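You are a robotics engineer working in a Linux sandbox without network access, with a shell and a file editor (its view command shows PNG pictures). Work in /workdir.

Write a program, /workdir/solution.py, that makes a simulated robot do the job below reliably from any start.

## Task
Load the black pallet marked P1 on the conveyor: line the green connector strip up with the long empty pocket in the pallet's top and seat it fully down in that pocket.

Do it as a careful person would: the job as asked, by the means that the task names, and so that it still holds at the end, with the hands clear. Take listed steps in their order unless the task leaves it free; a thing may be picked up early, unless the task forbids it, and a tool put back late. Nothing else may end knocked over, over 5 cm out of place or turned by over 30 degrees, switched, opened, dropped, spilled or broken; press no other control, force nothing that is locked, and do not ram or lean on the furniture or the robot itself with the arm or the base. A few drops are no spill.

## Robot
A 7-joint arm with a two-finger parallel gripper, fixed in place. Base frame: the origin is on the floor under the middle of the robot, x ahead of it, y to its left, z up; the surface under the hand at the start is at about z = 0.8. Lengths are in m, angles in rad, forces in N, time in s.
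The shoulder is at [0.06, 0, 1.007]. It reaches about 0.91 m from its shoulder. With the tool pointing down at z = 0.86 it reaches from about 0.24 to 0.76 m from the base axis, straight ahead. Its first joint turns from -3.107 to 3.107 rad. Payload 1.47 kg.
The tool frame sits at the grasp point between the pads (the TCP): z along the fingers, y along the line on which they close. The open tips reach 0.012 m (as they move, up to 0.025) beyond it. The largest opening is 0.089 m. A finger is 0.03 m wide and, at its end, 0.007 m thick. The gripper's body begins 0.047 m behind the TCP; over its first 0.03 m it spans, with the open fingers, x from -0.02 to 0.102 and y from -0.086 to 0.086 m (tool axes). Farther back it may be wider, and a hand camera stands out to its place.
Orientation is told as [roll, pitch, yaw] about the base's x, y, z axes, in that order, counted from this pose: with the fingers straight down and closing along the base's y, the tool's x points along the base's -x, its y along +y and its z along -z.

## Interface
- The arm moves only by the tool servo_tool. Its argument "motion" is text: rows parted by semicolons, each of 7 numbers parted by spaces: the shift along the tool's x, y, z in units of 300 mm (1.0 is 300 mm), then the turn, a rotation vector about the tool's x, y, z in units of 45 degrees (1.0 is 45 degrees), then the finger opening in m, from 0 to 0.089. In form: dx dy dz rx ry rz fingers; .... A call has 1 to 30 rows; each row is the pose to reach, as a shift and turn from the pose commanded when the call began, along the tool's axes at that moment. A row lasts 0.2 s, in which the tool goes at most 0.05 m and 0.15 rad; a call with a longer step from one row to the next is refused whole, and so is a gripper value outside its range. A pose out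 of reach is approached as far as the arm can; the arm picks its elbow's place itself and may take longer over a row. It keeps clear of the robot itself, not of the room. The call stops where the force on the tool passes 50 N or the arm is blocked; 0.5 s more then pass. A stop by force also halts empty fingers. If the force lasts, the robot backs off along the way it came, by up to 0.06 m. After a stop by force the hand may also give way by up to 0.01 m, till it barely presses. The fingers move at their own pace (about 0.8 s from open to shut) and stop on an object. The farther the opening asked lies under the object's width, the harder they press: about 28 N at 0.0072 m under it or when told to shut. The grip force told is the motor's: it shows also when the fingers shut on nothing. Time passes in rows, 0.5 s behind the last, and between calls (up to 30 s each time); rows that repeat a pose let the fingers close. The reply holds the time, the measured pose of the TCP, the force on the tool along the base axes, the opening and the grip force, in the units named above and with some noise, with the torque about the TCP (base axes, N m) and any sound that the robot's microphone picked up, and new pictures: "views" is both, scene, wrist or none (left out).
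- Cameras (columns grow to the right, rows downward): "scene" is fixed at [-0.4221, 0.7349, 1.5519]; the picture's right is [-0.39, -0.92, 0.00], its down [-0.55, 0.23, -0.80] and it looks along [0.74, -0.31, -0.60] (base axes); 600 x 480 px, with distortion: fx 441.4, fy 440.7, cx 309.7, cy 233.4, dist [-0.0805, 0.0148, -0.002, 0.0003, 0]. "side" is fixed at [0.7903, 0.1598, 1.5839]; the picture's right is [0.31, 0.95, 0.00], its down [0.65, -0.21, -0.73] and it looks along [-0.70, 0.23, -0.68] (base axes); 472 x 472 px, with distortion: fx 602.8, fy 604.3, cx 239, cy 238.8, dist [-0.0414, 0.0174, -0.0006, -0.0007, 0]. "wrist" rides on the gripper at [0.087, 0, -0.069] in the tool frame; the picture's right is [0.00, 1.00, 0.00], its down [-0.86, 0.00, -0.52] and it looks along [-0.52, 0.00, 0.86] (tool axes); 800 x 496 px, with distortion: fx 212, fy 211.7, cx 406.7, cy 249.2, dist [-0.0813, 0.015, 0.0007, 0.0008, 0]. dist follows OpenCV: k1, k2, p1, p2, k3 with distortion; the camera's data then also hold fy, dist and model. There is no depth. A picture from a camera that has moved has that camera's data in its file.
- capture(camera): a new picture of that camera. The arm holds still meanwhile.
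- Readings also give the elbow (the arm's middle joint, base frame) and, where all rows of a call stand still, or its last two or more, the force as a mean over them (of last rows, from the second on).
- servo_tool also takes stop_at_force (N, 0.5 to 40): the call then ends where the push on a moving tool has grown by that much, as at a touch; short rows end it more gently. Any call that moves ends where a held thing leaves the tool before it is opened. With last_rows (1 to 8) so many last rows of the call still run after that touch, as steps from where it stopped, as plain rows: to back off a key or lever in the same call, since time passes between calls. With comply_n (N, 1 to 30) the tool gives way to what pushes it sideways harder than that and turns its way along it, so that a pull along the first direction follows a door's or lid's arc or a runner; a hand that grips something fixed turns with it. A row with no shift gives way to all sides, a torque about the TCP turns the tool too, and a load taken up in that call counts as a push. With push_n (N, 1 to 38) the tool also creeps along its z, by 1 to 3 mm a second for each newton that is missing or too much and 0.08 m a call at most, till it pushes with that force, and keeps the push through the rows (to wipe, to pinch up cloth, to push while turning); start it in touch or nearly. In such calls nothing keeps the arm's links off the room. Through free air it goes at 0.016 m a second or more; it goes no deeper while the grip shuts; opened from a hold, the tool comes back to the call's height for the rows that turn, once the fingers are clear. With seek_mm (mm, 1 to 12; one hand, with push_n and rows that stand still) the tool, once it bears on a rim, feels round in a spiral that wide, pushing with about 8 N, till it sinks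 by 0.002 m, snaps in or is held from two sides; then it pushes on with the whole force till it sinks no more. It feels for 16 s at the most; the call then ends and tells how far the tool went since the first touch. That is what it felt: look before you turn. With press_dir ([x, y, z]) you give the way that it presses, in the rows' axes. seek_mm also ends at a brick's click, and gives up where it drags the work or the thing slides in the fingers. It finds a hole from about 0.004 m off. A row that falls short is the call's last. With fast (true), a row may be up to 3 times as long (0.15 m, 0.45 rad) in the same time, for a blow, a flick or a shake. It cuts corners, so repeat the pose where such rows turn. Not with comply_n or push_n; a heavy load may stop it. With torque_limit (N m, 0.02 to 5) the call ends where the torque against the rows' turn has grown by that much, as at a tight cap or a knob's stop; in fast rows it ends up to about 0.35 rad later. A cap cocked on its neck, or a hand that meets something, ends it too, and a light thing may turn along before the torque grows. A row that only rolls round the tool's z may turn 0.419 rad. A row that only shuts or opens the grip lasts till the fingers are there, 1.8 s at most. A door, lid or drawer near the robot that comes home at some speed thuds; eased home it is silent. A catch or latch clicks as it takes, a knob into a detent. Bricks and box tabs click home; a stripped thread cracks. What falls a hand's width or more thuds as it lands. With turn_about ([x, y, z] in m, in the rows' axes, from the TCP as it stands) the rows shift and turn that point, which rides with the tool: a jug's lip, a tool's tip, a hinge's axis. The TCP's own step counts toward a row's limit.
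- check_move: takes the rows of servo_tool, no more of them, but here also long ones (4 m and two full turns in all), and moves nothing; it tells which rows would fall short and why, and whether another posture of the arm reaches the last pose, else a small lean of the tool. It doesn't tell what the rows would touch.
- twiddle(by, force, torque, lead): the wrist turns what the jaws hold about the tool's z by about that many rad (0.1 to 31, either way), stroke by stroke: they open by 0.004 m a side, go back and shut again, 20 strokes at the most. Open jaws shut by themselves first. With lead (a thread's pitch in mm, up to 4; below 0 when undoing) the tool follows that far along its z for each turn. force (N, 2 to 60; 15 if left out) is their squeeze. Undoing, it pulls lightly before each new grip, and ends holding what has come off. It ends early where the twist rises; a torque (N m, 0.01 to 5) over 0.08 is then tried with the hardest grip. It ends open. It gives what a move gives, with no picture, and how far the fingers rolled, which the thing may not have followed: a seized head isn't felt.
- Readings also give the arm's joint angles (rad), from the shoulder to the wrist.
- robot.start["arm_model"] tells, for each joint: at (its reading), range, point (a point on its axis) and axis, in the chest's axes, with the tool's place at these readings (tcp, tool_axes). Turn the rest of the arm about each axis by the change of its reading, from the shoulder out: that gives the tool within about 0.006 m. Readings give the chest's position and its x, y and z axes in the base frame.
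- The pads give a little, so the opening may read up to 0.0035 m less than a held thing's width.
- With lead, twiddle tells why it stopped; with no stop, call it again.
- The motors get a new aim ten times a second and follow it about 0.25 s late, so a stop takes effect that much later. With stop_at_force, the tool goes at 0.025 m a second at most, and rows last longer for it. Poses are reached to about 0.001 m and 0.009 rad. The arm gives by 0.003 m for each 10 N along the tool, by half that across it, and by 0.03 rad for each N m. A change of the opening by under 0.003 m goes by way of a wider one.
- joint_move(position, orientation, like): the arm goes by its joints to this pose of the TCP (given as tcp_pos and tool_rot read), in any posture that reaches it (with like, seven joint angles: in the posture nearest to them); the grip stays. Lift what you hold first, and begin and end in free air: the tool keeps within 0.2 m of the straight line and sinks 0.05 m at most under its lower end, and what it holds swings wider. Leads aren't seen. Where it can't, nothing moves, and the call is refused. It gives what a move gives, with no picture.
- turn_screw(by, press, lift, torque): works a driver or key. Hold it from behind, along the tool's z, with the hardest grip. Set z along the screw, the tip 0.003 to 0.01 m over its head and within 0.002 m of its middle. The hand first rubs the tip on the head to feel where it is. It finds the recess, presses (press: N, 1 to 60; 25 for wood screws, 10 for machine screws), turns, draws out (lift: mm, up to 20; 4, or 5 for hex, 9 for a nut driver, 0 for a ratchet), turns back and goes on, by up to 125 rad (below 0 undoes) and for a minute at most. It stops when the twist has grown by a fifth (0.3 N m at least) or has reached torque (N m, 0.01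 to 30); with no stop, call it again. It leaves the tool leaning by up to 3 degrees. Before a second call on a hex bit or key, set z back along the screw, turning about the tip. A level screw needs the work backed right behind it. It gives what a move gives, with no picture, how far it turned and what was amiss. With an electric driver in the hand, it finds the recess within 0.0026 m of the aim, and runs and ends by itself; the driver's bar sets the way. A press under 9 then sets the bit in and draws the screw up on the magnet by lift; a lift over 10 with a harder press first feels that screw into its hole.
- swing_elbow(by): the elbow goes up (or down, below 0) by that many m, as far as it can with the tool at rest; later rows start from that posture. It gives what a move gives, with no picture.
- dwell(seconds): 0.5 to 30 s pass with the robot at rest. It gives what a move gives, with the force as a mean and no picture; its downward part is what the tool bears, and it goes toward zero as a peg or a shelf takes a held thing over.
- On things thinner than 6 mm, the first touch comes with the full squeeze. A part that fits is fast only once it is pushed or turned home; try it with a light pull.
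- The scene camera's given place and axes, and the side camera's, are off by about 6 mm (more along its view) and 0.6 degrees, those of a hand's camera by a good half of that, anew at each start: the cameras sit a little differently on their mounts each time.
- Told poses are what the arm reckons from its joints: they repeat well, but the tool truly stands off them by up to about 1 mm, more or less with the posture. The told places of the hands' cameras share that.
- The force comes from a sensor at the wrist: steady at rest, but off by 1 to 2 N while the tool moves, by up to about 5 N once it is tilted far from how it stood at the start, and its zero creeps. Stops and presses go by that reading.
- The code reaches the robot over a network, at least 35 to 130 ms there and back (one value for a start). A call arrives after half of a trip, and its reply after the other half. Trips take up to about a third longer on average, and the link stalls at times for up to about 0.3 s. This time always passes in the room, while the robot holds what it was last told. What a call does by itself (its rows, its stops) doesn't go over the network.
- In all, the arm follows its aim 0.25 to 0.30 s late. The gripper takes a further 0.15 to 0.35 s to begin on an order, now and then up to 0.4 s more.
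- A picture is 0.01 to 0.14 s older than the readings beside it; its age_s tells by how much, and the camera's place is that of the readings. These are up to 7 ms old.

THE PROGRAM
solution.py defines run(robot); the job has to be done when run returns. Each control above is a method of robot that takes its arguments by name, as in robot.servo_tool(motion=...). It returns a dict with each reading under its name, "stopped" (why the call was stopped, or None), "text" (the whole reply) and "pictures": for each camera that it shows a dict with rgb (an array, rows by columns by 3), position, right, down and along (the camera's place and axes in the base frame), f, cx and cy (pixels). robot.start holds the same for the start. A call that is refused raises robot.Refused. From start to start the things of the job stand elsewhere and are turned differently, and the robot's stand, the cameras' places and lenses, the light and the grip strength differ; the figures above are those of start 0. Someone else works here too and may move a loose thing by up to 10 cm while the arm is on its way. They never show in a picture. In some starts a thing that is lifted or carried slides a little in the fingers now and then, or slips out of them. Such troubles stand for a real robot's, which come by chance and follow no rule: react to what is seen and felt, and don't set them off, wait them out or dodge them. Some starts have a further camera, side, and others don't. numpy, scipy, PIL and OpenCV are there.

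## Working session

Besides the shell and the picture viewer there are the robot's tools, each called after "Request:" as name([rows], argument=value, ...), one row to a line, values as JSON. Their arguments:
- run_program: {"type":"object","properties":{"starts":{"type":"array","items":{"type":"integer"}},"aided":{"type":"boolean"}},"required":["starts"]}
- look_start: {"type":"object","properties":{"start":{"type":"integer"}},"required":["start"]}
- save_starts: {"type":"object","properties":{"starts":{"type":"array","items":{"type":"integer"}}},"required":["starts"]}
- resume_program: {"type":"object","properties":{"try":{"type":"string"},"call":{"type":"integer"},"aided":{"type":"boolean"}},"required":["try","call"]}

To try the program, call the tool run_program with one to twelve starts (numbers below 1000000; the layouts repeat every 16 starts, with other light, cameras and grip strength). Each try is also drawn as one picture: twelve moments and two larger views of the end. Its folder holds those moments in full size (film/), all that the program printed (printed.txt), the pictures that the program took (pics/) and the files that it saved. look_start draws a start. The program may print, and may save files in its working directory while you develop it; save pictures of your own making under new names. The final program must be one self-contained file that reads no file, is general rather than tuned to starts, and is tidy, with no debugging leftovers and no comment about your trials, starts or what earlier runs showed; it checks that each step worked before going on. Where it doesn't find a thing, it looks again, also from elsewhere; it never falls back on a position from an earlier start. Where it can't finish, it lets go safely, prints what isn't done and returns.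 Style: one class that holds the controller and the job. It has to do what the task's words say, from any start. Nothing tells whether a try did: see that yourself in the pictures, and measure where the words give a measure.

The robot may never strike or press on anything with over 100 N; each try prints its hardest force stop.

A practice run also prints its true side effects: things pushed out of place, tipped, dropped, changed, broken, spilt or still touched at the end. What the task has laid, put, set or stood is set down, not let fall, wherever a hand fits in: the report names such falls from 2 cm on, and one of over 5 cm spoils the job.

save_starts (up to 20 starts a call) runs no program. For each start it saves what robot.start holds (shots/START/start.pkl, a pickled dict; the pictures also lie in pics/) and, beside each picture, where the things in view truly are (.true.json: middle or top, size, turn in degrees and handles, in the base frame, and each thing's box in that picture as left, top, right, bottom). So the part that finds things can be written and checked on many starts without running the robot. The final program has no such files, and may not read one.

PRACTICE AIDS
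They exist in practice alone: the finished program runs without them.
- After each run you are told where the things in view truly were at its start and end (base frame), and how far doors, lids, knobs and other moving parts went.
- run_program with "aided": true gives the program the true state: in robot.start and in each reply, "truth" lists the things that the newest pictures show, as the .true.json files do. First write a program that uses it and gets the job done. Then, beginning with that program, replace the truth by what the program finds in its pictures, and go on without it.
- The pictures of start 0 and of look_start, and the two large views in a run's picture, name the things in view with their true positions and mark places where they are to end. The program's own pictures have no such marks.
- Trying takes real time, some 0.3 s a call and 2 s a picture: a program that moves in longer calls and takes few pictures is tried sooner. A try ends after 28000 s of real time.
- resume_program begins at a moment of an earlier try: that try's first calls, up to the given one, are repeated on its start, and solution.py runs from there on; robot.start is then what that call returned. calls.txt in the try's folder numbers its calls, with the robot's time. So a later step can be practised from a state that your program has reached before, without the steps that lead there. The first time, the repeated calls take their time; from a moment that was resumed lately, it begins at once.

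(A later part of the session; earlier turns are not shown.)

```bash
cd /workdir && ls -la && wc -l main.py && sed -n 1,330p main.py
```

```text
total 3752
drwxr-xr-x  7 agent agent   4096 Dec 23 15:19 .
drwxr-xr-x 22 root  root    4096 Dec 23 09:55 ..
-rw-r--r--  1 agent agent   2366 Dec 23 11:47 base_explore.py
-rw-r--r--  1 agent agent   2684 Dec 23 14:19 bench.py
-rw-r--r--  1 agent agent 825845 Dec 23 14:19 bench_old.pkl
-rw-r--r--  1 agent agent 864308 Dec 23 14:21 bench_q.pkl
-rw-r--r--  1 agent agent 864298 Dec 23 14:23 bench_r.pkl
-rw-r--r--  1 agent agent 864298 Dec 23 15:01 bench_s.pkl
-rw-r--r--  1 agent agent    986 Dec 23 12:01 cal004.pkl
-rw-r--r--  1 agent agent   8702 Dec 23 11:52 collect.py
-rw-r--r--  1 agent agent   1827 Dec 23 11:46 dev.py
-rw-r--r--  1 agent agent  51960 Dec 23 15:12 main.py
-rw-r--r--  1 agent agent  44793 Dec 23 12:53 main_v1.py
-rw-r--r--  1 agent agent  49852 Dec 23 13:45 main_v2.py
-rw-r--r--  1 agent agent    604 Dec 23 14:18 mkset.py
drwxr-xr-x  2 agent agent   4096 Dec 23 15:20 pics
-rw-r--r--  1 agent agent   1822 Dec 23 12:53 replay.py
drwxr-xr-x 57 agent agent   4096 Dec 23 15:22 runs
-rw-r--r--  1 agent agent   3182 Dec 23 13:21 scen.py
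drwxr-xr-x  2 agent agent   4096 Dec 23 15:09 set
drwxr-xr-x 38 agent agent   4096 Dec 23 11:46 shots
-rw-r--r--  1 agent agent   1315 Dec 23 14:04 show.py
-rw-r--r--  1 agent agent  52492 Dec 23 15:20 solution.py
drwxr-xr-x  3 agent agent   4096 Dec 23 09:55 start0
-rw-r--r--  1 agent agent   1156 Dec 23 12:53 t_all.py
-rw-r--r--  1 agent agent   1225 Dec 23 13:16 t_cal.py
-rw-r--r--  1 agent agent    635 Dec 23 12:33 t_coarse.py
-rw-r--r--  1 agent agent   1248 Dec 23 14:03 t_dbg.py
-rw-r--r--  1 agent agent   1115 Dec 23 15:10 t_dots.py
-rw-r--r--  1 agent agent   1319 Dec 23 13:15 t_face.py
-rw-r--r--  1 agent agent    290 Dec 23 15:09 t_far.py
-rw-r--r--  1 agent agent    729 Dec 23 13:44 t_free.py
-rw-r--r--  1 agent agent    734 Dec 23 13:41 t_lean.py
-rw-r--r--  1 agent agent    679 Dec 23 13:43 t_lean2.py
-rw-r--r--  1 agent agent    978 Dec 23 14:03 t_lim.py
-rw-r--r--  1 agent agent    853 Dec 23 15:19 t_look.py
-rw-r--r--  1 agent agent    652 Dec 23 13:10 t_map.py
-rw-r--r--  1 agent agent    901 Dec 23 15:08 t_moved.py
-rw-r--r--  1 agent agent    860 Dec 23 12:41 t_plan.py
-rw-r--r--  1 agent agent    285 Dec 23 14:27 t_pmap.py
-rw-r--r--  1 agent agent    277 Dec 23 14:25 t_seat.py
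-rw-r--r--  1 agent agent   1206 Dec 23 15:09 t_seated.py
-rw-r--r--  1 agent agent   1334 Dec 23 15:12 t_survey.py
-rw-r--r--  1 agent agent   1140 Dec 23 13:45 t_turn.py
-rw-r--r--  1 agent agent    993 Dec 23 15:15 t_two.py
-rw-r--r--  1 agent agent   1894 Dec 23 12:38 t_vis.py
-rw-r--r--  1 agent agent    740 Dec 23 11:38 tools_list.py
-rwxr-xr-x  1 agent agent    151 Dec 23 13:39 tr.sh
-rw-r--r--  1 agent agent   2440 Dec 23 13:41 tracer.py
-rw-r--r--  1 agent agent    549 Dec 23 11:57 vis0.py
-rw-r--r--  1 agent agent   5937 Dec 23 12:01 vis1.py
-rw-r--r--  1 agent agent   1171 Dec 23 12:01 vis2.py
-rw-r--r--  1 agent agent   1108 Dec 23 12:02 vis3.py
-rw-r--r--  1 agent agent   2819 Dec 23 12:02 vis4.py
-rw-r--r--  1 agent agent   3489 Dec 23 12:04 vis5.py
960 main.py
"""Seats the green connector strip in the long pocket of pallet P1.

Poses are 4 x 4 matrices in the base frame. The station frame stands on the floor under the
pocket: u runs along the conveyor, away from the robot, and v towards the P1 label.
The strip's frame has x along its length and z out of its labelled face.
"""
from itertools import product

import cv2
import numpy as np
from numpy.linalg import inv, norm
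from scipy.ndimage import map_coordinates
from scipy.optimize import least_squares
from scipy.spatial.transform import Rotation

TABLE = .8
PALLET_TOP = .98
RIM_HEIGHT = .004
SEATED = .0024          # a foot seen higher than this over the pocket's floor rests on the rim
STRIP_HALF = np.array([.044, .015, .0075])
STRIP_CORNERS = np.array(list(product((-1, 1), repeat=3))) * STRIP_HALF
TAG_PITCH = .0072        # of the twelve white tags along the strip's face
TAG_HEIGHT = .0066
FINGERTIP = .024        # beyond the TCP
GRIP_HEIGHT = .006      # of the fingertips over the strip's foot, so that they clear the rim
GRIP_ALONG = -.012      # from the strip's middle, so that the hand camera clears the inspection camera
OPEN = .046
RELEASE = .014          # by how much the fingers open to let go
STEEP = 1.05            # the hand's lean when it takes the strip in order to tip it over
CLEAR_SPOT = (-.14, .26)
PLAY_IN_GRIP = np.array([.006, .001, .006, .03, .2, .03])   # how far the strip may shift and turn in the fingers

# Things to keep off, as boxes in the station frame: u, u, v, v, z, z.
OBSTACLES = np.array([
    [.101, 2., .09, 2., .8, 2.],            # guard wall
    [.089, .13, .085, .155, .8, 2.],        # its post
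    [.05, .12, .08, .17, 1.3, 1.7],         # its handle
    [.082, .3, -.065, .1, 1.14, 1.31],      # inspection camera
    [.078, .12, .06, .13, .97, 1.3],        # its cable
    [-.28, 2., -.2, .075, .867, .945],      # conveyor
    [-.28, 2., -.2, .082, .915, .945],      # its belt
    [-.28, -.2, -.2, .083, .867, .945],     # its pulley
    [-.18, -.14, -.2, .076, .8, .87],       # its leg
    [-.25, -.2, -.05, .065, .94, .99],      # its end stop
    [-.085, .075, -.06, .07, .94, .975],    # pallet
    [-.2, -.08, -.41, -.23, .8, 1.1],       # press
    [-.125, -.08, -.35, -.3, .8, 1.23]])    # its lever

# The pallet's top, seen from the middle of the pocket.
PLATE = np.array([(-.0622, -.053), (.0668, -.053), (.0668, .062), (-.0622, .062)])
SCREWS = np.array(list(product((-.0556, .0602), (-.0439, .0539))))
SOCKET = np.array([.0602, .0034])
OVAL = np.array([.0014, -.0379])
LABEL = np.array([-.00035, .0442])
RIM_INNER, RIM_OUTER = np.array([.0455, .0166]), np.array([.0485, .0201])
QUADRANTS = np.array([(1, -1), (1, 1), (-1, 1), (-1, -1)])
LANDMARKS = ([(*at, .0055, .0055) for at in (*SCREWS, SOCKET)]      # middle and half size
             + [(side * .0264, OVAL[1], .014, .011) for side in (-1, 1)]
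             + [(*LABEL, .011, .008)]
             + [(*sign * (.038, .012), .014, .012) for sign in QUADRANTS])


def shift(x=0., y=0., z=0.):
    pose = np.eye(4)
    pose[:3, 3] = x, y, z
    return pose


def turn(x=0., y=0., z=0.):
    """The pose that turns by this rotation vector."""
    pose = np.eye(4)
    pose[:3, :3] = cv2.Rodrigues(np.array([x, y, z], float))[0]
    return pose


def nudge(vector):
    return shift(*vector[:3]) @ turn(*vector[3:6])


def offset(start, end):
    """Shift and rotation vector from one pose to another, along the axes of the first."""
    step = inv(start) @ end
    return np.r_[step[:3, 3], Rotation.from_matrix(step[:3, :3]).as_rotvec()]


def near(first, second, metres, radians):
    step = offset(first, second)
    return norm(step[:3]) < metres and norm(step[3:]) < radians


def place(pose, points):
    return np.asarray(points) @ pose[:3, :3].T + pose[:3, 3]


def wrap(angle):
    return (angle + np.pi) % (2 * np.pi) - np.pi


def blur(image, sigma):
    return cv2.GaussianBlur(image, (0, 0), sigma)


class PalletLoader:
    """Finds pallet and strip, seats the strip and checks it. A step that fails raises RuntimeError."""

    def __init__(self, robot):
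        self.robot = robot
        self.state = robot.start
        self.opening = min(robot.start['width'], .089)
        self.start_pose = self.tool()
        self.mount = np.zeros(6)    # correction of the wrist camera's told pose
        self.station = None
        self.pocket = None          # the middle of the pocket's floor
        self.held = None            # the strip in the tool frame, while it is gripped

    # ---- The arm

    def tool(self):
        pose = shift(*self.state['tcp_pos'])
        pose[:3, :3] = Rotation.from_euler('xyz', self.state['tool_rot']).as_matrix()
        return pose @ turn(y=np.pi)

    def at(self, u, v, z, heading=0., pitch=0., roll=0.):
        """A tool pose in the station; heading is the way the hand camera stands out."""
        return self.station @ shift(u, v, z) @ turn(z=heading) @ turn(x=np.pi + roll) @ turn(y=pitch)

    def forward(self, angles):
        """The tool pose and each joint's point and axis at these joint angles."""
        start = self.robot.start
        model = start['arm_model']
        pose, points, axes = np.eye(4), [], []
        for change, point, axis in zip(angles - model['at'], model['point'], model['axis']):
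            point = start['chest position'] + np.dot(point, start['chest axes'])
            axis = np.dot(axis, start['chest axes'])
            points.append(place(pose, point))
            axes.append(pose[:3, :3] @ axis)
            pose = pose @ shift(*point) @ turn(*axis * change) @ shift(*-point)
        return pose @ self.start_pose, np.array(points), np.array(axes)

    def posture(self, target):
        """Joint angles for a tool pose with the elbow straight above the arm, or None."""
        azimuth = np.arctan2(target[1, 3], target[0, 3])
        heading = np.arctan2(target[1, 0] + target[0, 1], target[0, 0] - target[1, 1])
        angles = np.array([azimuth, .5, 0, 1.4, 0, 1.3, azimuth - heading])
        for _ in range(20):
            pose, points, axes = self.forward(angles)
            error = (offset(pose, target).reshape(2, 3) @ pose[:3, :3].T).ravel()
            if norm(error) < 5e-4:
                angles[6] = wrap(angles[6])
                return angles
            jacobian = np.c_[np.cross(axes, pose[:3, 3] - points), axes].T
            jacobian[:, 2] = 0
            step = jacobian.T @ np.linalg.solve(jacobian @ jacobian.T + 1e-5 * np.eye(6), error)
            angles = angles + step * min(1, .4 / abs(step).max())
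        return None

    def comfortable(self, angles):
        """Whether a posture keeps off the joint limits, the stretched elbow and the straight wrist."""
        return (angles is not None and angles[1] > -.7 and .6 < angles[3] < 2.9
                and abs(angles[4]) < 1.7 and .5 < angles[5] < 2.8 and abs(angles[6]) < 2.6)

    @staticmethod
    def hand_points(opening, held):
        """Points on the outline of the hand and of what it holds, in the tool frame."""
        pad, knuckle = opening / 2, .054 + .39 * opening
        outline = [(.015, pad + .007, FINGERTIP), (.015, pad + .015, .009), (.015, pad + .018, -.02),
                   (.008, knuckle, -.042), (.008, knuckle, -.065)]
        outline += [(.022, .052, z) for z in (-.047, -.075, -.1, -.17)]
        outline += [(x, y, z) for x, y in ((.045, 0), (.032, .032), (0, .045)) for z in np.linspace(-.12, -.285, 6)]
        points = [(a * x, b * y, z) for x, y, z in outline for a, b in QUADRANTS]
        camera_and_plug = [(.072, -.075), (.098, -.06), (.11, -.083), (.085, -.1), (.05, -.06),
                           (-.056, -.072), (-.056, -.095), (-.056, -.12)]
        points += [(x, y, z) for x, z in camera_and_plug for y in (-.017, .017)]
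        return np.array(points) if held is None else np.r_[points, place(held, STRIP_CORNERS)]

    def clearance(self, angles, opening, held=None):
        """The least distance of hand and forearm from the station, and their least height."""
        pose, joints, axes = self.forward(angles)
        if self.station is None:
            return np.inf, pose[2, 3]
        hand = place(pose, self.hand_points(opening, held))
        arm = np.r_[np.linspace(joints[3], joints[5], 7), joints[5] + np.outer((-.04, .04), axes[5])]
        radius = np.r_[np.zeros(len(hand)), np.full(len(arm), .065)]
        points = place(inv(self.station), np.r_[hand, arm])[:, None]
        gap = np.maximum(OBSTACLES[:, 0::2] - points, points - OBSTACLES[:, 1::2])
        distance = norm(np.maximum(gap, 0), axis=2) + np.minimum(gap.max(axis=2), 0)
        return (distance.min(axis=1) - radius).min(), (points[:, 0, 2] - radius).min()

    def reachable(self, pose, opening, room=.008):
        angles = self.posture(pose)
        if not self.comfortable(angles):
            return False
        distance, height = self.clearance(angles, opening)
        return distance > room and height > TABLE - .002

    def free(self, first, last, slack=.004):
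        """Whether the joints can go straight between two postures, with at most slack less room than there."""
        steps = int(abs(last - first).max() / .04) + 3
        room = np.array([self.clearance(angles, self.state['width'], self.held)
                         for angles in np.linspace(first, last, steps)])
        distance, height = np.minimum(room[0], room[-1])
        return room[:, 0].min() > min(distance, .018) - slack and room[:, 1].min() > height - .012

    def route(self, first, last):
        """Postures that lead round the station's obstacles from one posture to another."""
        if self.free(first, last):
            return [last]
        ends = [self.forward(angles)[0] for angles in (first, last)]
        spots = [self.at(*spot) for spot in ((*CLEAR_SPOT, .92), (*CLEAR_SPOT, 1.06), (-.2, .1, 1.15), (-.06, 0, 1.06))]
        turned = [shift(*spot[:3, 3] - end[:3, 3]) @ end for spot in spots for end in ends]
        backed = [move for end in ends for move in (end @ shift(z=-.06), shift(z=.1) @ end)]
        stops = [angles for angles in map(self.posture, backed + turned + spots)
                 if self.comfortable(angles) and self.clearance(angles, OPEN, self.held)[0] > .01]
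        for slack in (.004, .012):
            outward = [angles for angles in stops if self.free(first, angles, slack)]
            inward = [angles for angles in stops if self.free(angles, last, slack)]
            for a, b in sorted(product(outward, inward),
                               key=lambda via: norm(np.diff([first, *via, last], axis=0), axis=1).sum()):
                if self.free(a, b, slack):
                    return [a, b, last]
        raise RuntimeError('there is no free way for the hand')

    def follow(self, poses, **options):
        """Moves through the poses, a row for each; returns whether the hand got to the last."""
        for first in range(0, len(poses), 30):
            part, origin = poses[first:first + 30], self.tool()
            rows = [[*offset(origin, pose) / np.repeat([.3, np.pi / 4], 3), self.opening] for pose in part]
            motion = ';'.join(' '.join(f'{value:.5f}' for value in row) for row in rows)
            self.state = self.robot.servo_tool(motion=motion, views='none', **options)
            if self.held is not None and self.state['width'] < .008:
                self.held = None
                raise RuntimeError('the strip slipped out of the fingers')
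            if self.state['stopped'] or not near(self.tool(), part[-1], .008, .05):
                return False
        return True

    def change_posture(self, angles):
        """Goes to a posture by the joints, if the way is free; returns whether the arm is there."""
        if self.held is not None or not self.free(np.array(self.state['joint angles']), angles):
            return False
        pose = self.forward(angles)[0] @ turn(y=np.pi)
        orientation = Rotation.from_matrix(pose[:3, :3]).as_euler('xyz')
        try:
            self.state = self.robot.joint_move(position=pose[:3, 3].tolist(), orientation=orientation.tolist(),
                                               like=angles.tolist())
        except self.robot.Refused:
            return False
        if self.state['stopped']:
            raise RuntimeError('the arm was stopped on its way')
        return True

    def travel(self, *targets):
        """Goes through free air to each of the targets in turn, gently when it holds the strip."""
        actual = np.array(self.state['joint angles'])
        here, *postures = [self.posture(pose) for pose in (self.tool(), *targets)]
        if any(angles is None for angles in postures):
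            raise RuntimeError('a pose is out of reach')
        stops = [actual if here is None else np.r_[here[:6], actual[6] + wrap(here[6] - actual[6])]]
        for angles in postures:
            stops += self.route(stops[-1], angles)
        if (here is None or abs(actual - here).max() > .4) and self.change_posture(stops[1]):
            stops[0] = stops[1]
        path = np.concatenate([np.linspace(a, b, 25) for a, b in zip(stops, stops[1:])])
        poses = [self.forward(angles)[0] for angles in path]
        steps = np.array([offset(a, b) for a, b in zip(poses, poses[1:])])
        stride = .04 if self.held is None else .03
        rows = np.r_[0, np.cumsum(np.maximum(norm(steps[:, :3], axis=1) / stride, norm(steps[:, 3:], axis=1) / .12))]
        marks = np.linspace(0, rows[-1], int(rows[-1]) + 2)[1:]
        path = np.transpose([np.interp(marks, rows, joint) for joint in path.T])
        if not self.follow([self.forward(angles)[0] for angles in path] + [targets[-1]]):
            raise RuntimeError('the arm was stopped on its way')

    def straight(self, target, step=.015, **options):
        """A short straight move; returns whether the hand got there."""
        origin = self.tool()
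        way = offset(origin, target)
        count = int(max(norm(way[:3]) / step, norm(way[3:]) / .06)) + 1
        return self.follow([origin @ nudge(way * (k + 1) / count) for k in range(count)], **options)

    def set_fingers(self, opening):
        self.opening = opening
        self.follow([self.tool()] * 3)

    # ---- Pictures

    @staticmethod
    def placed(picture, mount=np.zeros(6)):
        """The picture with its camera's pose, corrected by mount."""
        told = shift(*picture['position'])
        told[:3, :3] = np.transpose([picture['right'], picture['down'], picture['along']])
        return {'fy': picture['f'], 'dist': np.zeros(5), **picture, 'pose': told @ nudge(mount)}

    def look(self):
        return self.placed(self.robot.capture(camera='wrist')['pictures']['wrist'], self.mount)

    def look_from(self, pose):
        self.travel(pose)
        return self.look()

    @staticmethod
    def project(picture, points):
        local = place(inv(picture['pose']), points)
        depth = np.maximum(local[..., 2], .2 * norm(local, axis=-1))
        x, y = local[..., 0] / depth, local[..., 1] / depth
        k1, k2, p1, p2, k3 = picture['dist']
        r2 = x * x + y * y
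        gain = 1 + r2 * (k1 + r2 * (k2 + r2 * k3))
        column = x * gain + 2 * p1 * x * y + p2 * (r2 + 2 * x * x)
        row = y * gain + 2 * p2 * x * y + p1 * (r2 + 2 * y * y)
        return np.stack([picture['f'] * column + picture['cx'], picture['fy'] * row + picture['cy']], axis=-1)

    @staticmethod
    def on_plane(picture, pixels, height):
        """Where the pixels' rays meet a level plane."""
        matrix = np.array([[picture['f'], 0, picture['cx']], [0, picture['fy'], picture['cy']], [0, 0, 1]])
        flat = cv2.undistortPoints(pixels.astype(float)[:, None], matrix, np.array(picture['dist'], float))[:, 0]
        rays = np.c_[flat, np.ones(len(flat))] @ picture['pose'][:3, :3].T
        eye = picture['pose'][:3, 3]
        return eye + rays * (height - eye[2]) / np.minimum(rays[:, 2:], -1e-3)

    @staticmethod
    def sample(image, pixels):
        return map_coordinates(image, [pixels[..., 1], pixels[..., 0]], order=1, mode='nearest')

    def plan_view(self, picture, frame, half, cell):
        """Log brightness on a rectangle of the frame's xy plane, and where the picture covers it."""
        x, y = np.meshgrid(*[np.arange(round(2 * side / cell) + 1) * cell - side for side in half * np.ones(2)])
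        pixels = self.project(picture, place(frame, np.dstack([x, y, 0 * x]))).astype(np.float32)
        grey = np.log(picture['rgb'].astype(np.float32).mean(axis=2) + 25)
        covered = ((pixels > 0) & (pixels < grey.shape[::-1])).all(axis=2)
```

```bash
cd /workdir && sed -n 330,660p main.py
```

```text
        covered = ((pixels > 0) & (pixels < grey.shape[::-1])).all(axis=2)
        return cv2.remap(grey, pixels, None, cv2.INTER_CUBIC, borderMode=cv2.BORDER_REPLICATE), covered

    @staticmethod
    def edge_field(image, covered=None, sigma=.7):
        """The direction of edges, with their contrast evened out; covered is left out for a drawing."""
        smooth = blur(image, sigma)
        dx, dy = cv2.Sobel(smooth, cv2.CV_32F, 1, 0), cv2.Sobel(smooth, cv2.CV_32F, 0, 1)
        tensor = blur(np.dstack([dx * dx - dy * dy, 2 * dx * dy, dx * dx + dy * dy]), 1)
        energy = tensor[..., 2]
        noise = 2000. if covered is None or not covered.any() else 3 * float(np.median(energy[covered])) + 1e-6
        return tensor[..., :2] / np.sqrt((energy + noise) * (blur(energy, 4) + noise))[..., None]

    @staticmethod
    def best_match(field, pattern):
        """The pattern's offset from the field's middle in cells, and the match from 0 to 1."""
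        scores = cv2.matchTemplate(field, pattern, cv2.TM_CCORR_NORMED)
        row, column = np.unravel_index(scores.argmax(), scores.shape)
        if not (0 < row < scores.shape[0] - 1 and 0 < column < scores.shape[1] - 1):
            return np.zeros(2), 0.
        fine = [(a - c) / (2 * (a - 2 * b + c) - 1e-9)
                for a, b, c in (scores[row, column - 1:column + 2], scores[row - 1:row + 2, column])]
        return np.add([column, row], fine) - (np.array(scores.shape[::-1]) - 1) / 2, scores[row, column]

    # ---- Finding the pallet

    @staticmethod
    def draw_pallet(half, cell, eye=(0, 0, 9.), yaw=0., surround=170):
        """A plan view of the pallet's top as a camera at eye sees it."""
        size, fine = round(2 * half / cell) + 1, 4
        image = np.full((size * fine, size * fine), surround, np.uint8)
        eye = np.array(eye)

        def draw(points, grey, width=0., height=0., closed=True):
            points = (eye[:2] + (points - eye[:2]) * eye[2] / (eye[2] - height)) @ turn(z=yaw)[:2, :2].T
            pixels = [np.round(((points + half) / cell * fine + (fine - 1) / 2) * 16).astype(np.int32)]
            if width:
                cv2.polylines(image, pixels, closed, grey, max(1, round(width / cell * fine)), cv2.LINE_AA, 4)
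            else:
                cv2.fillPoly(image, pixels, grey, cv2.LINE_AA, 4)

        angles = np.linspace(-np.pi / 2, np.pi / 2, 24)
        arc = np.c_[np.cos(angles), np.sin(angles)]
        draw(PLATE, 100)
        for screw in SCREWS:
            draw(screw + np.r_[arc, -arc] * .0039, 200)
        draw(SOCKET + np.r_[arc, -arc] * .0039, 0, .0004)
        end = arc * .0081 + (.0264, 0)
        draw(OVAL + np.r_[end, -end], 220, .0005)
        letter = np.r_[[(-.0073, -.0042), (-.0073, .0043)], arc[::-1] * .0027 + (-.0032, .0016), [(-.0073, -.0011)]]
        for stroke in (letter, [(.0028, .0028), (.0052, .0044), (.0052, -.0043)], [(.0026, -.0044), (.0078, -.0044)]):
            draw(LABEL + stroke, 255, .0019, closed=False)
        for rim, facing in ((RIM_INNER, -1), (RIM_OUTER, 1)):
            corners = QUADRANTS * rim
            for side in np.stack([corners, np.roll(corners, -1, axis=0)], axis=1):
                if facing * (eye[:2] - side[0]) @ side.mean(axis=0) > 0:
                    draw(side, 65, .0005)
            draw(corners, 0, max(.0005, .4 * cell), RIM_HEIGHT)
        return cv2.resize(image, (size, size), interpolation=cv2.INTER_AREA).astype(np.float32)

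    def spot_pallet(self, pictures):
        """The likeliest pallet pose within the arm's reach, and its lead over any other place."""
        middle, half, cell, size = np.array([.38, 0]), np.array([.52, .82]), .002, .088
        yaws = np.radians(np.arange(0, 360, 6))
        lines = [self.edge_field(self.draw_pallet(size, cell, yaw=yaw)) for yaw in yaws]
        marks = [self.draw_pallet(size, cell, yaw=yaw, surround=100) for yaw in yaws]
        marks = [blur(mark, .7) - blur(mark, 2.5) for mark in marks]
        votes = 0
        for picture in pictures:
            view, covered = self.plan_view(picture, shift(*middle, PALLET_TOP), half, cell)
            if not covered.any():
                continue
            edges = self.edge_field(view, covered) * covered[..., None]
            spots = blur(view, .7) - blur(view, 2.5)
            spots = covered * spots / np.sqrt(blur(spots ** 2, 3) + 9 * np.median(spots[covered] ** 2) + 1e-8)
            fits = (cv2.matchTemplate(edges, line / norm(line), cv2.TM_CCORR)
                    + 2 * cv2.matchTemplate(spots, mark / norm(mark), cv2.TM_CCORR)
                    for line, mark in zip(lines, marks))
            votes = votes + np.array([blur(cv2.dilate(fit, np.ones((11, 11))), 2)[::2, ::2] for fit in fits])
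        x, y = np.meshgrid(*[low + 2 * cell * np.arange(count)
                             for low, count in zip(middle - half + size, votes.shape[:0:-1])])
        votes *= (np.cos(yaws[:, None, None] - np.arctan2(y, x)) > 0) & (abs(np.hypot(x, y) - .6) < .22)
        k, row, column = np.unravel_index(votes.argmax(), votes.shape)
        rival = votes[:, np.hypot(x - x[row, column], y - y[row, column]) > .08].max()
        return shift(x[row, column], y[row, column], PALLET_TOP) @ turn(z=yaws[k]), votes.max() / rival

    def match_pallet(self, picture, guess, window, yaws):
        """The pallet pose near a guess that explains a close picture best, and the match from 0 to 1."""
        half, cell = .068, .001
        pattern = self.edge_field(self.draw_pallet(half, cell, offset(guess, picture['pose'])[:3]))
        found = []
        for height, yaw in product(np.linspace(-.012, .012, 7), yaws):
            frame = guess @ shift(z=height) @ turn(z=yaw)
            field = self.edge_field(*self.plan_view(picture, frame, half + window, cell))
            cells, score = self.best_match(field, pattern)
            found.append((frame @ shift(*cells * cell), score))
        return max(found, key=lambda match: match[1])

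    def landmarks(self, picture, window):
        """The pallet's landmarks that a picture shows: their places on the pallet and their pixels."""
        half, cell = .08, .0004
        field = self.edge_field(*self.plan_view(picture, self.pocket, half, cell), sigma=.9)
        drawing = self.draw_pallet(half, cell, offset(self.pocket, picture['pose'])[:3])
        pattern, margin = self.edge_field(drawing, sigma=.9), round(window / cell)
        points, seen = [], []
        for x, y, a, b in LANDMARKS:
            left, right, low, high = (round((value + half) / cell) for value in (x - a, x + a, y - b, y + b))
            around = field[low - margin:high + margin + 1, left - margin:right + margin + 1]
            cells, score = self.best_match(around, pattern[low:high + 1, left:right + 1])
            if score > .3:
                points.append((x, y, 0))
                seen.append((*(cells * cell + (x, y)), 0))
        return np.reshape(points, (-1, 3)), self.project(picture, place(self.pocket, np.reshape(seen, (-1, 3))))

    def adjust(self, pictures, sightings, pocket_play, mount_play):
        """Fits the pocket's pose and the camera's mount to sightings; returns how many of them agree."""
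        play = np.r_[pocket_play, np.full(6, mount_play)]

        def unpack(scaled):
            change = scaled * play
            return self.pocket @ shift(*change[:3]) @ turn(z=change[3]), self.mount + change[4:]

        def misses(scaled):
            pocket, mount = unpack(scaled)
            return np.concatenate([self.project(self.placed(picture, mount), place(pocket, points)) - pixels
                                   for picture, (points, pixels) in zip(pictures, sightings)])

        best = least_squares(lambda scaled: np.r_[misses(scaled).ravel(), .3 * scaled], np.zeros(10),
                             loss='soft_l1', f_scale=.5).x
        agreeing = np.sum(norm(misses(best), axis=1) < 1.5)
        self.pocket, self.mount = unpack(best)
        return agreeing

    def survey(self):
        """Measures the pocket and the wrist camera's mount from several sides; returns whether that worked."""
        self.pocket, score = self.match_pallet(self.look_from(self.at(-.08, 0, 1.1)), self.station @ shift(z=PALLET_TOP),
                                               .04, np.radians(np.arange(-10, 11, 2)))
        if score < .55:
            return False
        self.station = shift(z=-self.pocket[2, 3]) @ self.pocket
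        stands = [(-.07, 0, 1.1), (-.03, .035, 1.03, -.8), (-.04, 0, 1.03), (-.03, -.035, 1.03, .8),
                  (-.04, -.01, 1.03, 0, .15, .4)]
        pictures = [self.look_from(self.at(*stand)) for stand in stands]
        corners = np.c_[PLATE, np.zeros(4)]
        poses = [self.match_pallet(picture, self.pocket, .025, np.radians([-3, -1.5, 0, 1.5, 3]))[0]
                 for picture in pictures]
        sightings = [(corners, self.project(picture, place(pose, corners))) for picture, pose in zip(pictures, poses)]
        agreeing = self.adjust(pictures, sightings, np.full(4, .05), .007)
        for window in (.003, .002, .0016):
            pictures = [self.placed(picture, self.mount) for picture in pictures]
            sightings = [self.landmarks(picture, window) for picture in pictures]
            agreeing = self.adjust(pictures, sightings, np.full(4, .05), .007)
        self.station = shift(z=-self.pocket[2, 3]) @ self.pocket
        return agreeing >= 25 and abs(self.pocket[2, 3] - PALLET_TOP) < .006

    def find_pallet(self):
        """Finds the pallet in the first pictures, or else in further ones taken from high up."""
        pictures = [self.placed(picture) for picture in self.robot.start['pictures'].values()]
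        for azimuths in ((), (.7, 0, -.7), (-1.1, -.35, .35, 1.1)):
            self.station = None
            for azimuth in azimuths:
                lookout = turn(z=azimuth) @ shift(.36, 0, 1.27) @ turn(x=np.pi) @ turn(y=.3)
                pictures.append(self.look_from(lookout))
            pallet, lead = self.spot_pallet(pictures)
            if lead > 1.15 or azimuths:
                self.station, self.mount = shift(z=-PALLET_TOP) @ pallet, np.zeros(6)
                if self.survey():
                    return True
        raise RuntimeError('pallet P1 was not found')

    def follow_pocket(self, pictures):
        """Checks the pocket's place in close pictures; returns whether its landmarks were there."""
        before = self.pocket
        sightings = [self.landmarks(picture, .0028) for picture in pictures]
        if self.adjust(pictures, sightings, (.001, .001, .0001, .005), 0) < 4:
            self.pocket = before
            return False
        return True

    # ---- Finding the strip

    @staticmethod
    def tinted(picture):
        """The picture with maps of its greenness: absolute, relative, and relative without cyan and yellow."""
        rgb = picture['rgb'].astype(np.float32)
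        cast = np.median(rgb / (rgb.mean(axis=2, keepdims=True) + 1), axis=(0, 1))
        red, green, blue = np.moveaxis(rgb * cast.mean() / cast, 2, 0)
        chroma, light = blur(green - (red + blue) / 2, .7), blur(green, 1) + 15
        return {**picture, 'chroma': chroma, 'green': blur(chroma, .7) / light,
                'pure': blur(green - np.maximum(red, blue), 1) / light}

    @staticmethod
    def green_outlines(picture):
        """The convex outlines of the picture's green patches, for a few limits of what counts as green."""
        for green, pure in ((.085, -.04), (.085, .015), (.06, -.06), (.13, .03)):
            mask = ((picture['green'] > green) & (picture['pure'] > pure)).astype(np.uint8)
            mask = cv2.morphologyEx(mask, cv2.MORPH_OPEN, np.ones((3, 3)))
            count, labels = cv2.connectedComponents(mask)
            seeds = np.bincount(labels[picture['pure'] > .06], minlength=count) > 8
            mask = mask * seeds[labels]
            _, labels = cv2.connectedComponents(cv2.dilate(mask, np.ones((21, 21))))
            sizes = np.bincount(labels[mask > 0], minlength=1)
            for k in np.argsort(-sizes)[:3]:
                if sizes[k] > 80:
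                    yield cv2.convexHull(np.argwhere((labels == k) & (mask > 0))[:, ::-1].astype(np.float32))[:, 0]

    def fit_outline(self, picture, outline, guess, play):
        """The pose near a guess at which the strip fills an outline, and the misfit."""
        angles = np.linspace(0, 2 * np.pi, 36, endpoint=False)
        ways = np.array([np.cos(angles), np.sin(angles)])
        extent = (outline @ ways).max(axis=0)

        def misses(scaled):
            corners = self.project(picture, place(guess @ nudge(scaled * play), STRIP_CORNERS))
            miss = ((corners @ ways).max(axis=0) - extent) / 2
            return np.r_[miss / np.sqrt(1 + abs(miss) / 2), scaled]

        best = least_squares(misses, np.zeros(6), max_nfev=30)
        return guess @ nudge(best.x * play), best.cost

    def find_edges(self, picture, strip, reach):
        """Points on the strip's silhouette, and the pixel and normal of the green edge beside each."""
        eye = place(inv(strip), picture['pose'][:3, 3])
        points, tangents = [], []
        for axis, (a, b) in product(range(3), QUADRANTS):
            i, j = (axis + 1) % 3, (axis + 2) % 3
            if (a * eye[i] > STRIP_HALF[i]) != (b * eye[j] > STRIP_HALF[j]):
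                for along in np.arange(.0025 - STRIP_HALF[axis], STRIP_HALF[axis] - .002, .002):
                    points.append(np.roll([along, a * STRIP_HALF[i], b * STRIP_HALF[j]], axis))
                    tangents.append(np.eye(3)[axis] * 1e-4)
        points, tangents = np.array(points), np.array(tangents)
        x, y, z = place(inv(self.pocket), strip[:3, 3])
        if np.hypot(x, y) < .02 and z < STRIP_HALF[2] + RIM_HEIGHT + .002:    # the rim hides the foot
            upper = points @ strip[2, :3] > STRIP_HALF[2] / 2
            points, tangents = points[upper], tangents[upper]
        pixels = self.project(picture, place(strip, points))
        normals = (self.project(picture, place(strip, points + tangents)) - pixels)[:, ::-1] * (1, -1)
        normals *= (np.sign(((pixels - pixels.mean(axis=0)) * normals).sum(axis=1)) / norm(normals, axis=1))[:, None]
        steps = np.arange(-reach, reach + .01, .25)
        inner, outer = (self.sample(picture['chroma'], pixels[:, None] + (steps + side)[:, None] * normals[:, None])
                        for side in (-.75, .75))
        fall = inner - outer
        peak, strength = fall.argmax(axis=1), fall.max(axis=1)
        weights = np.maximum(fall - .6 * strength[:, None], 0) * (abs(steps - steps[peak, None]) < 1.6)
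        pixels = pixels + (weights @ steps / (weights.sum(axis=1) + 1e-9))[:, None] * normals
        good = (peak > 0) & (peak < len(steps) - 1) & (strength > .25 * np.percentile(strength, 75))
        return points[good], pixels[good], normals[good]

    def find_tags(self, picture, strip):
        """The middles of the tags that a close picture shows, their pixels and the way of their row."""
        eye = offset(strip, picture['pose'])[:3]
        face = np.sign(eye[2]) * TAG_HEIGHT
        points = np.array(list(product((np.arange(12) - 5.5) * TAG_PITCH, (-.002, 0, .002), [face])))
        phases = np.linspace(-np.pi, np.pi, 16, endpoint=False) + np.pi / 16
        period = np.array([TAG_PITCH, 0, 0])

        def pixels(shares):
            return self.project(picture, place(strip, points[:, None] + np.multiply.outer(shares, period)))

        profiles = self.sample(picture['chroma'], pixels(phases / (2 * np.pi)))
        dips = -profiles @ np.exp(1j * phases) / len(phases)
        ways = np.diff(pixels([-.5, .5]), axis=1)[:, 0]
        good = (norm(ways, axis=1) > 4.5) & (abs(dips) > .5) & (abs(eye[2]) > .35 * norm(eye))
        found = pixels(np.angle(dips)[:, None] / (2 * np.pi))[:, 0]
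        return points[good], found[good], (ways / norm(ways, axis=1)[:, None])[good]

    def fit_edges(self, pictures, guess, play):
        """The pose near a guess at which the strip's silhouette and tags lie on those in the pictures."""
        play, scaled = np.r_[play, .3], np.zeros(7)     # the last unknown is the edges' bias in pixels
        for reach in (5, 3, 2):
            strip = guess @ nudge(scaled * play)
            marks = [(picture, *self.find_edges(picture, strip, reach), 1) for picture in pictures]
            marks += [(picture, *self.find_tags(picture, strip), 0) for picture in pictures]

            def misses(trial):
                pose = guess @ nudge(trial * play)
                miss = np.concatenate([((self.project(picture, place(pose, points)) - pixels) * ways).sum(axis=1)
                                       + biased * trial[6] * play[6] for picture, points, pixels, ways, biased in marks])
                return np.r_[miss / np.sqrt(1 + abs(miss) * 6 / reach), trial]

            scaled = least_squares(misses, scaled, max_nfev=30).x
        return guess @ nudge(scaled * play)

    def overlap(self, picture, outline, strip):
        model = cv2.convexHull(self.project(picture, place(strip, STRIP_CORNERS)).astype(np.float32))
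        shared = cv2.intersectConvexConvex(model, outline)[0]
        return shared / (cv2.contourArea(model) + cv2.contourArea(outline) - shared)

    def tag_miss(self, picture, strip):
        """By what share of their pitch the tags are off a pose on average; 0 where they do not show."""
        points, pixels, _ = self.find_tags(picture, strip)
        here, ahead = (self.project(picture, place(strip, points + (x, 0, 0))) for x in (0, TAG_PITCH))
        return np.mean(norm(pixels - here, axis=1) / norm(ahead - here, axis=1)) if len(points) > 15 else 0.

    def resting_guesses(self, picture, outline):
        """Ways in which the strip could lie to make an outline: pose, its play and a handicap."""
        for (floor, loose), side in product(((TABLE, 0), (.95, 1), (PALLET_TOP, 1)), (0, 1)):
            height = floor + STRIP_HALF[2 - side]
            if picture['pose'][2, 3] < height + .04:
                continue
            middle, size, angle = cv2.minAreaRect(self.on_plane(picture, outline, height)[:, :2].astype(np.float32))
            if .06 < max(size) < .14 and np.hypot(*middle) < 1:
                yaw = np.radians(angle + 90 * (size[1] > size[0]))
                lift, tilt = (.006, .12) if loose else (.0003, .005)
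                play = [.01, lift, .01, tilt, .2, tilt] if side else [.01, .01, lift, tilt, tilt, .2]
                yield shift(*middle, height) @ turn(z=yaw) @ turn(x=side * np.pi / 2), np.array(play), 2 * loose + side

    def ribs(self, picture, strip):
        """How strongly the ribs of the terminals show beside the tags, on the face that z points out of."""
        x, y = np.meshgrid(np.linspace(-5, 5, 160, endpoint=False) * TAG_PITCH, np.outer((-1, 1), (.008, .01, .012)))
        points = place(strip, np.dstack([x, y, np.full_like(x, STRIP_HALF[2])]))
        light = np.log(self.sample(picture['rgb'][..., 1] + 5., self.project(picture, points)))
        return norm(np.fft.rfft(np.diff(light, append=light[:, -1:]), axis=1)[:, [10, 20]])

    def dot_height(self, picture, strip, side):
        """Where across a long side its four white dots are; they lie towards the underside."""
        heights = np.linspace(-.003, .003, 13)
        x, z = np.meshgrid(np.add.outer((-.0336, -.0096, .0096, .0336), np.linspace(-.0015, .0015, 7)), heights)
        points = place(strip, np.dstack([x, np.full_like(x, side * STRIP_HALF[1]), z]))
        red = self.sample(picture['rgb'][..., 0] + 0., self.project(picture, points))
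        return heights[red.reshape(13, 4, 7).max(axis=2).sum(axis=1).argmax()]

    def candidates(self, picture, expected):
        """Poses of the strip that fill a green outline, each with that outline, the likeliest first."""
        for outline in self.green_outlines(picture):
            if self.held is None:
                guesses = self.resting_guesses(picture, outline)
            else:
                guesses = [(expected, PLAY_IN_GRIP, 0)]
            fits = [(*self.fit_outline(picture, outline, guess, play), play, handicap)
                    for guess, play, handicap in guesses]
```

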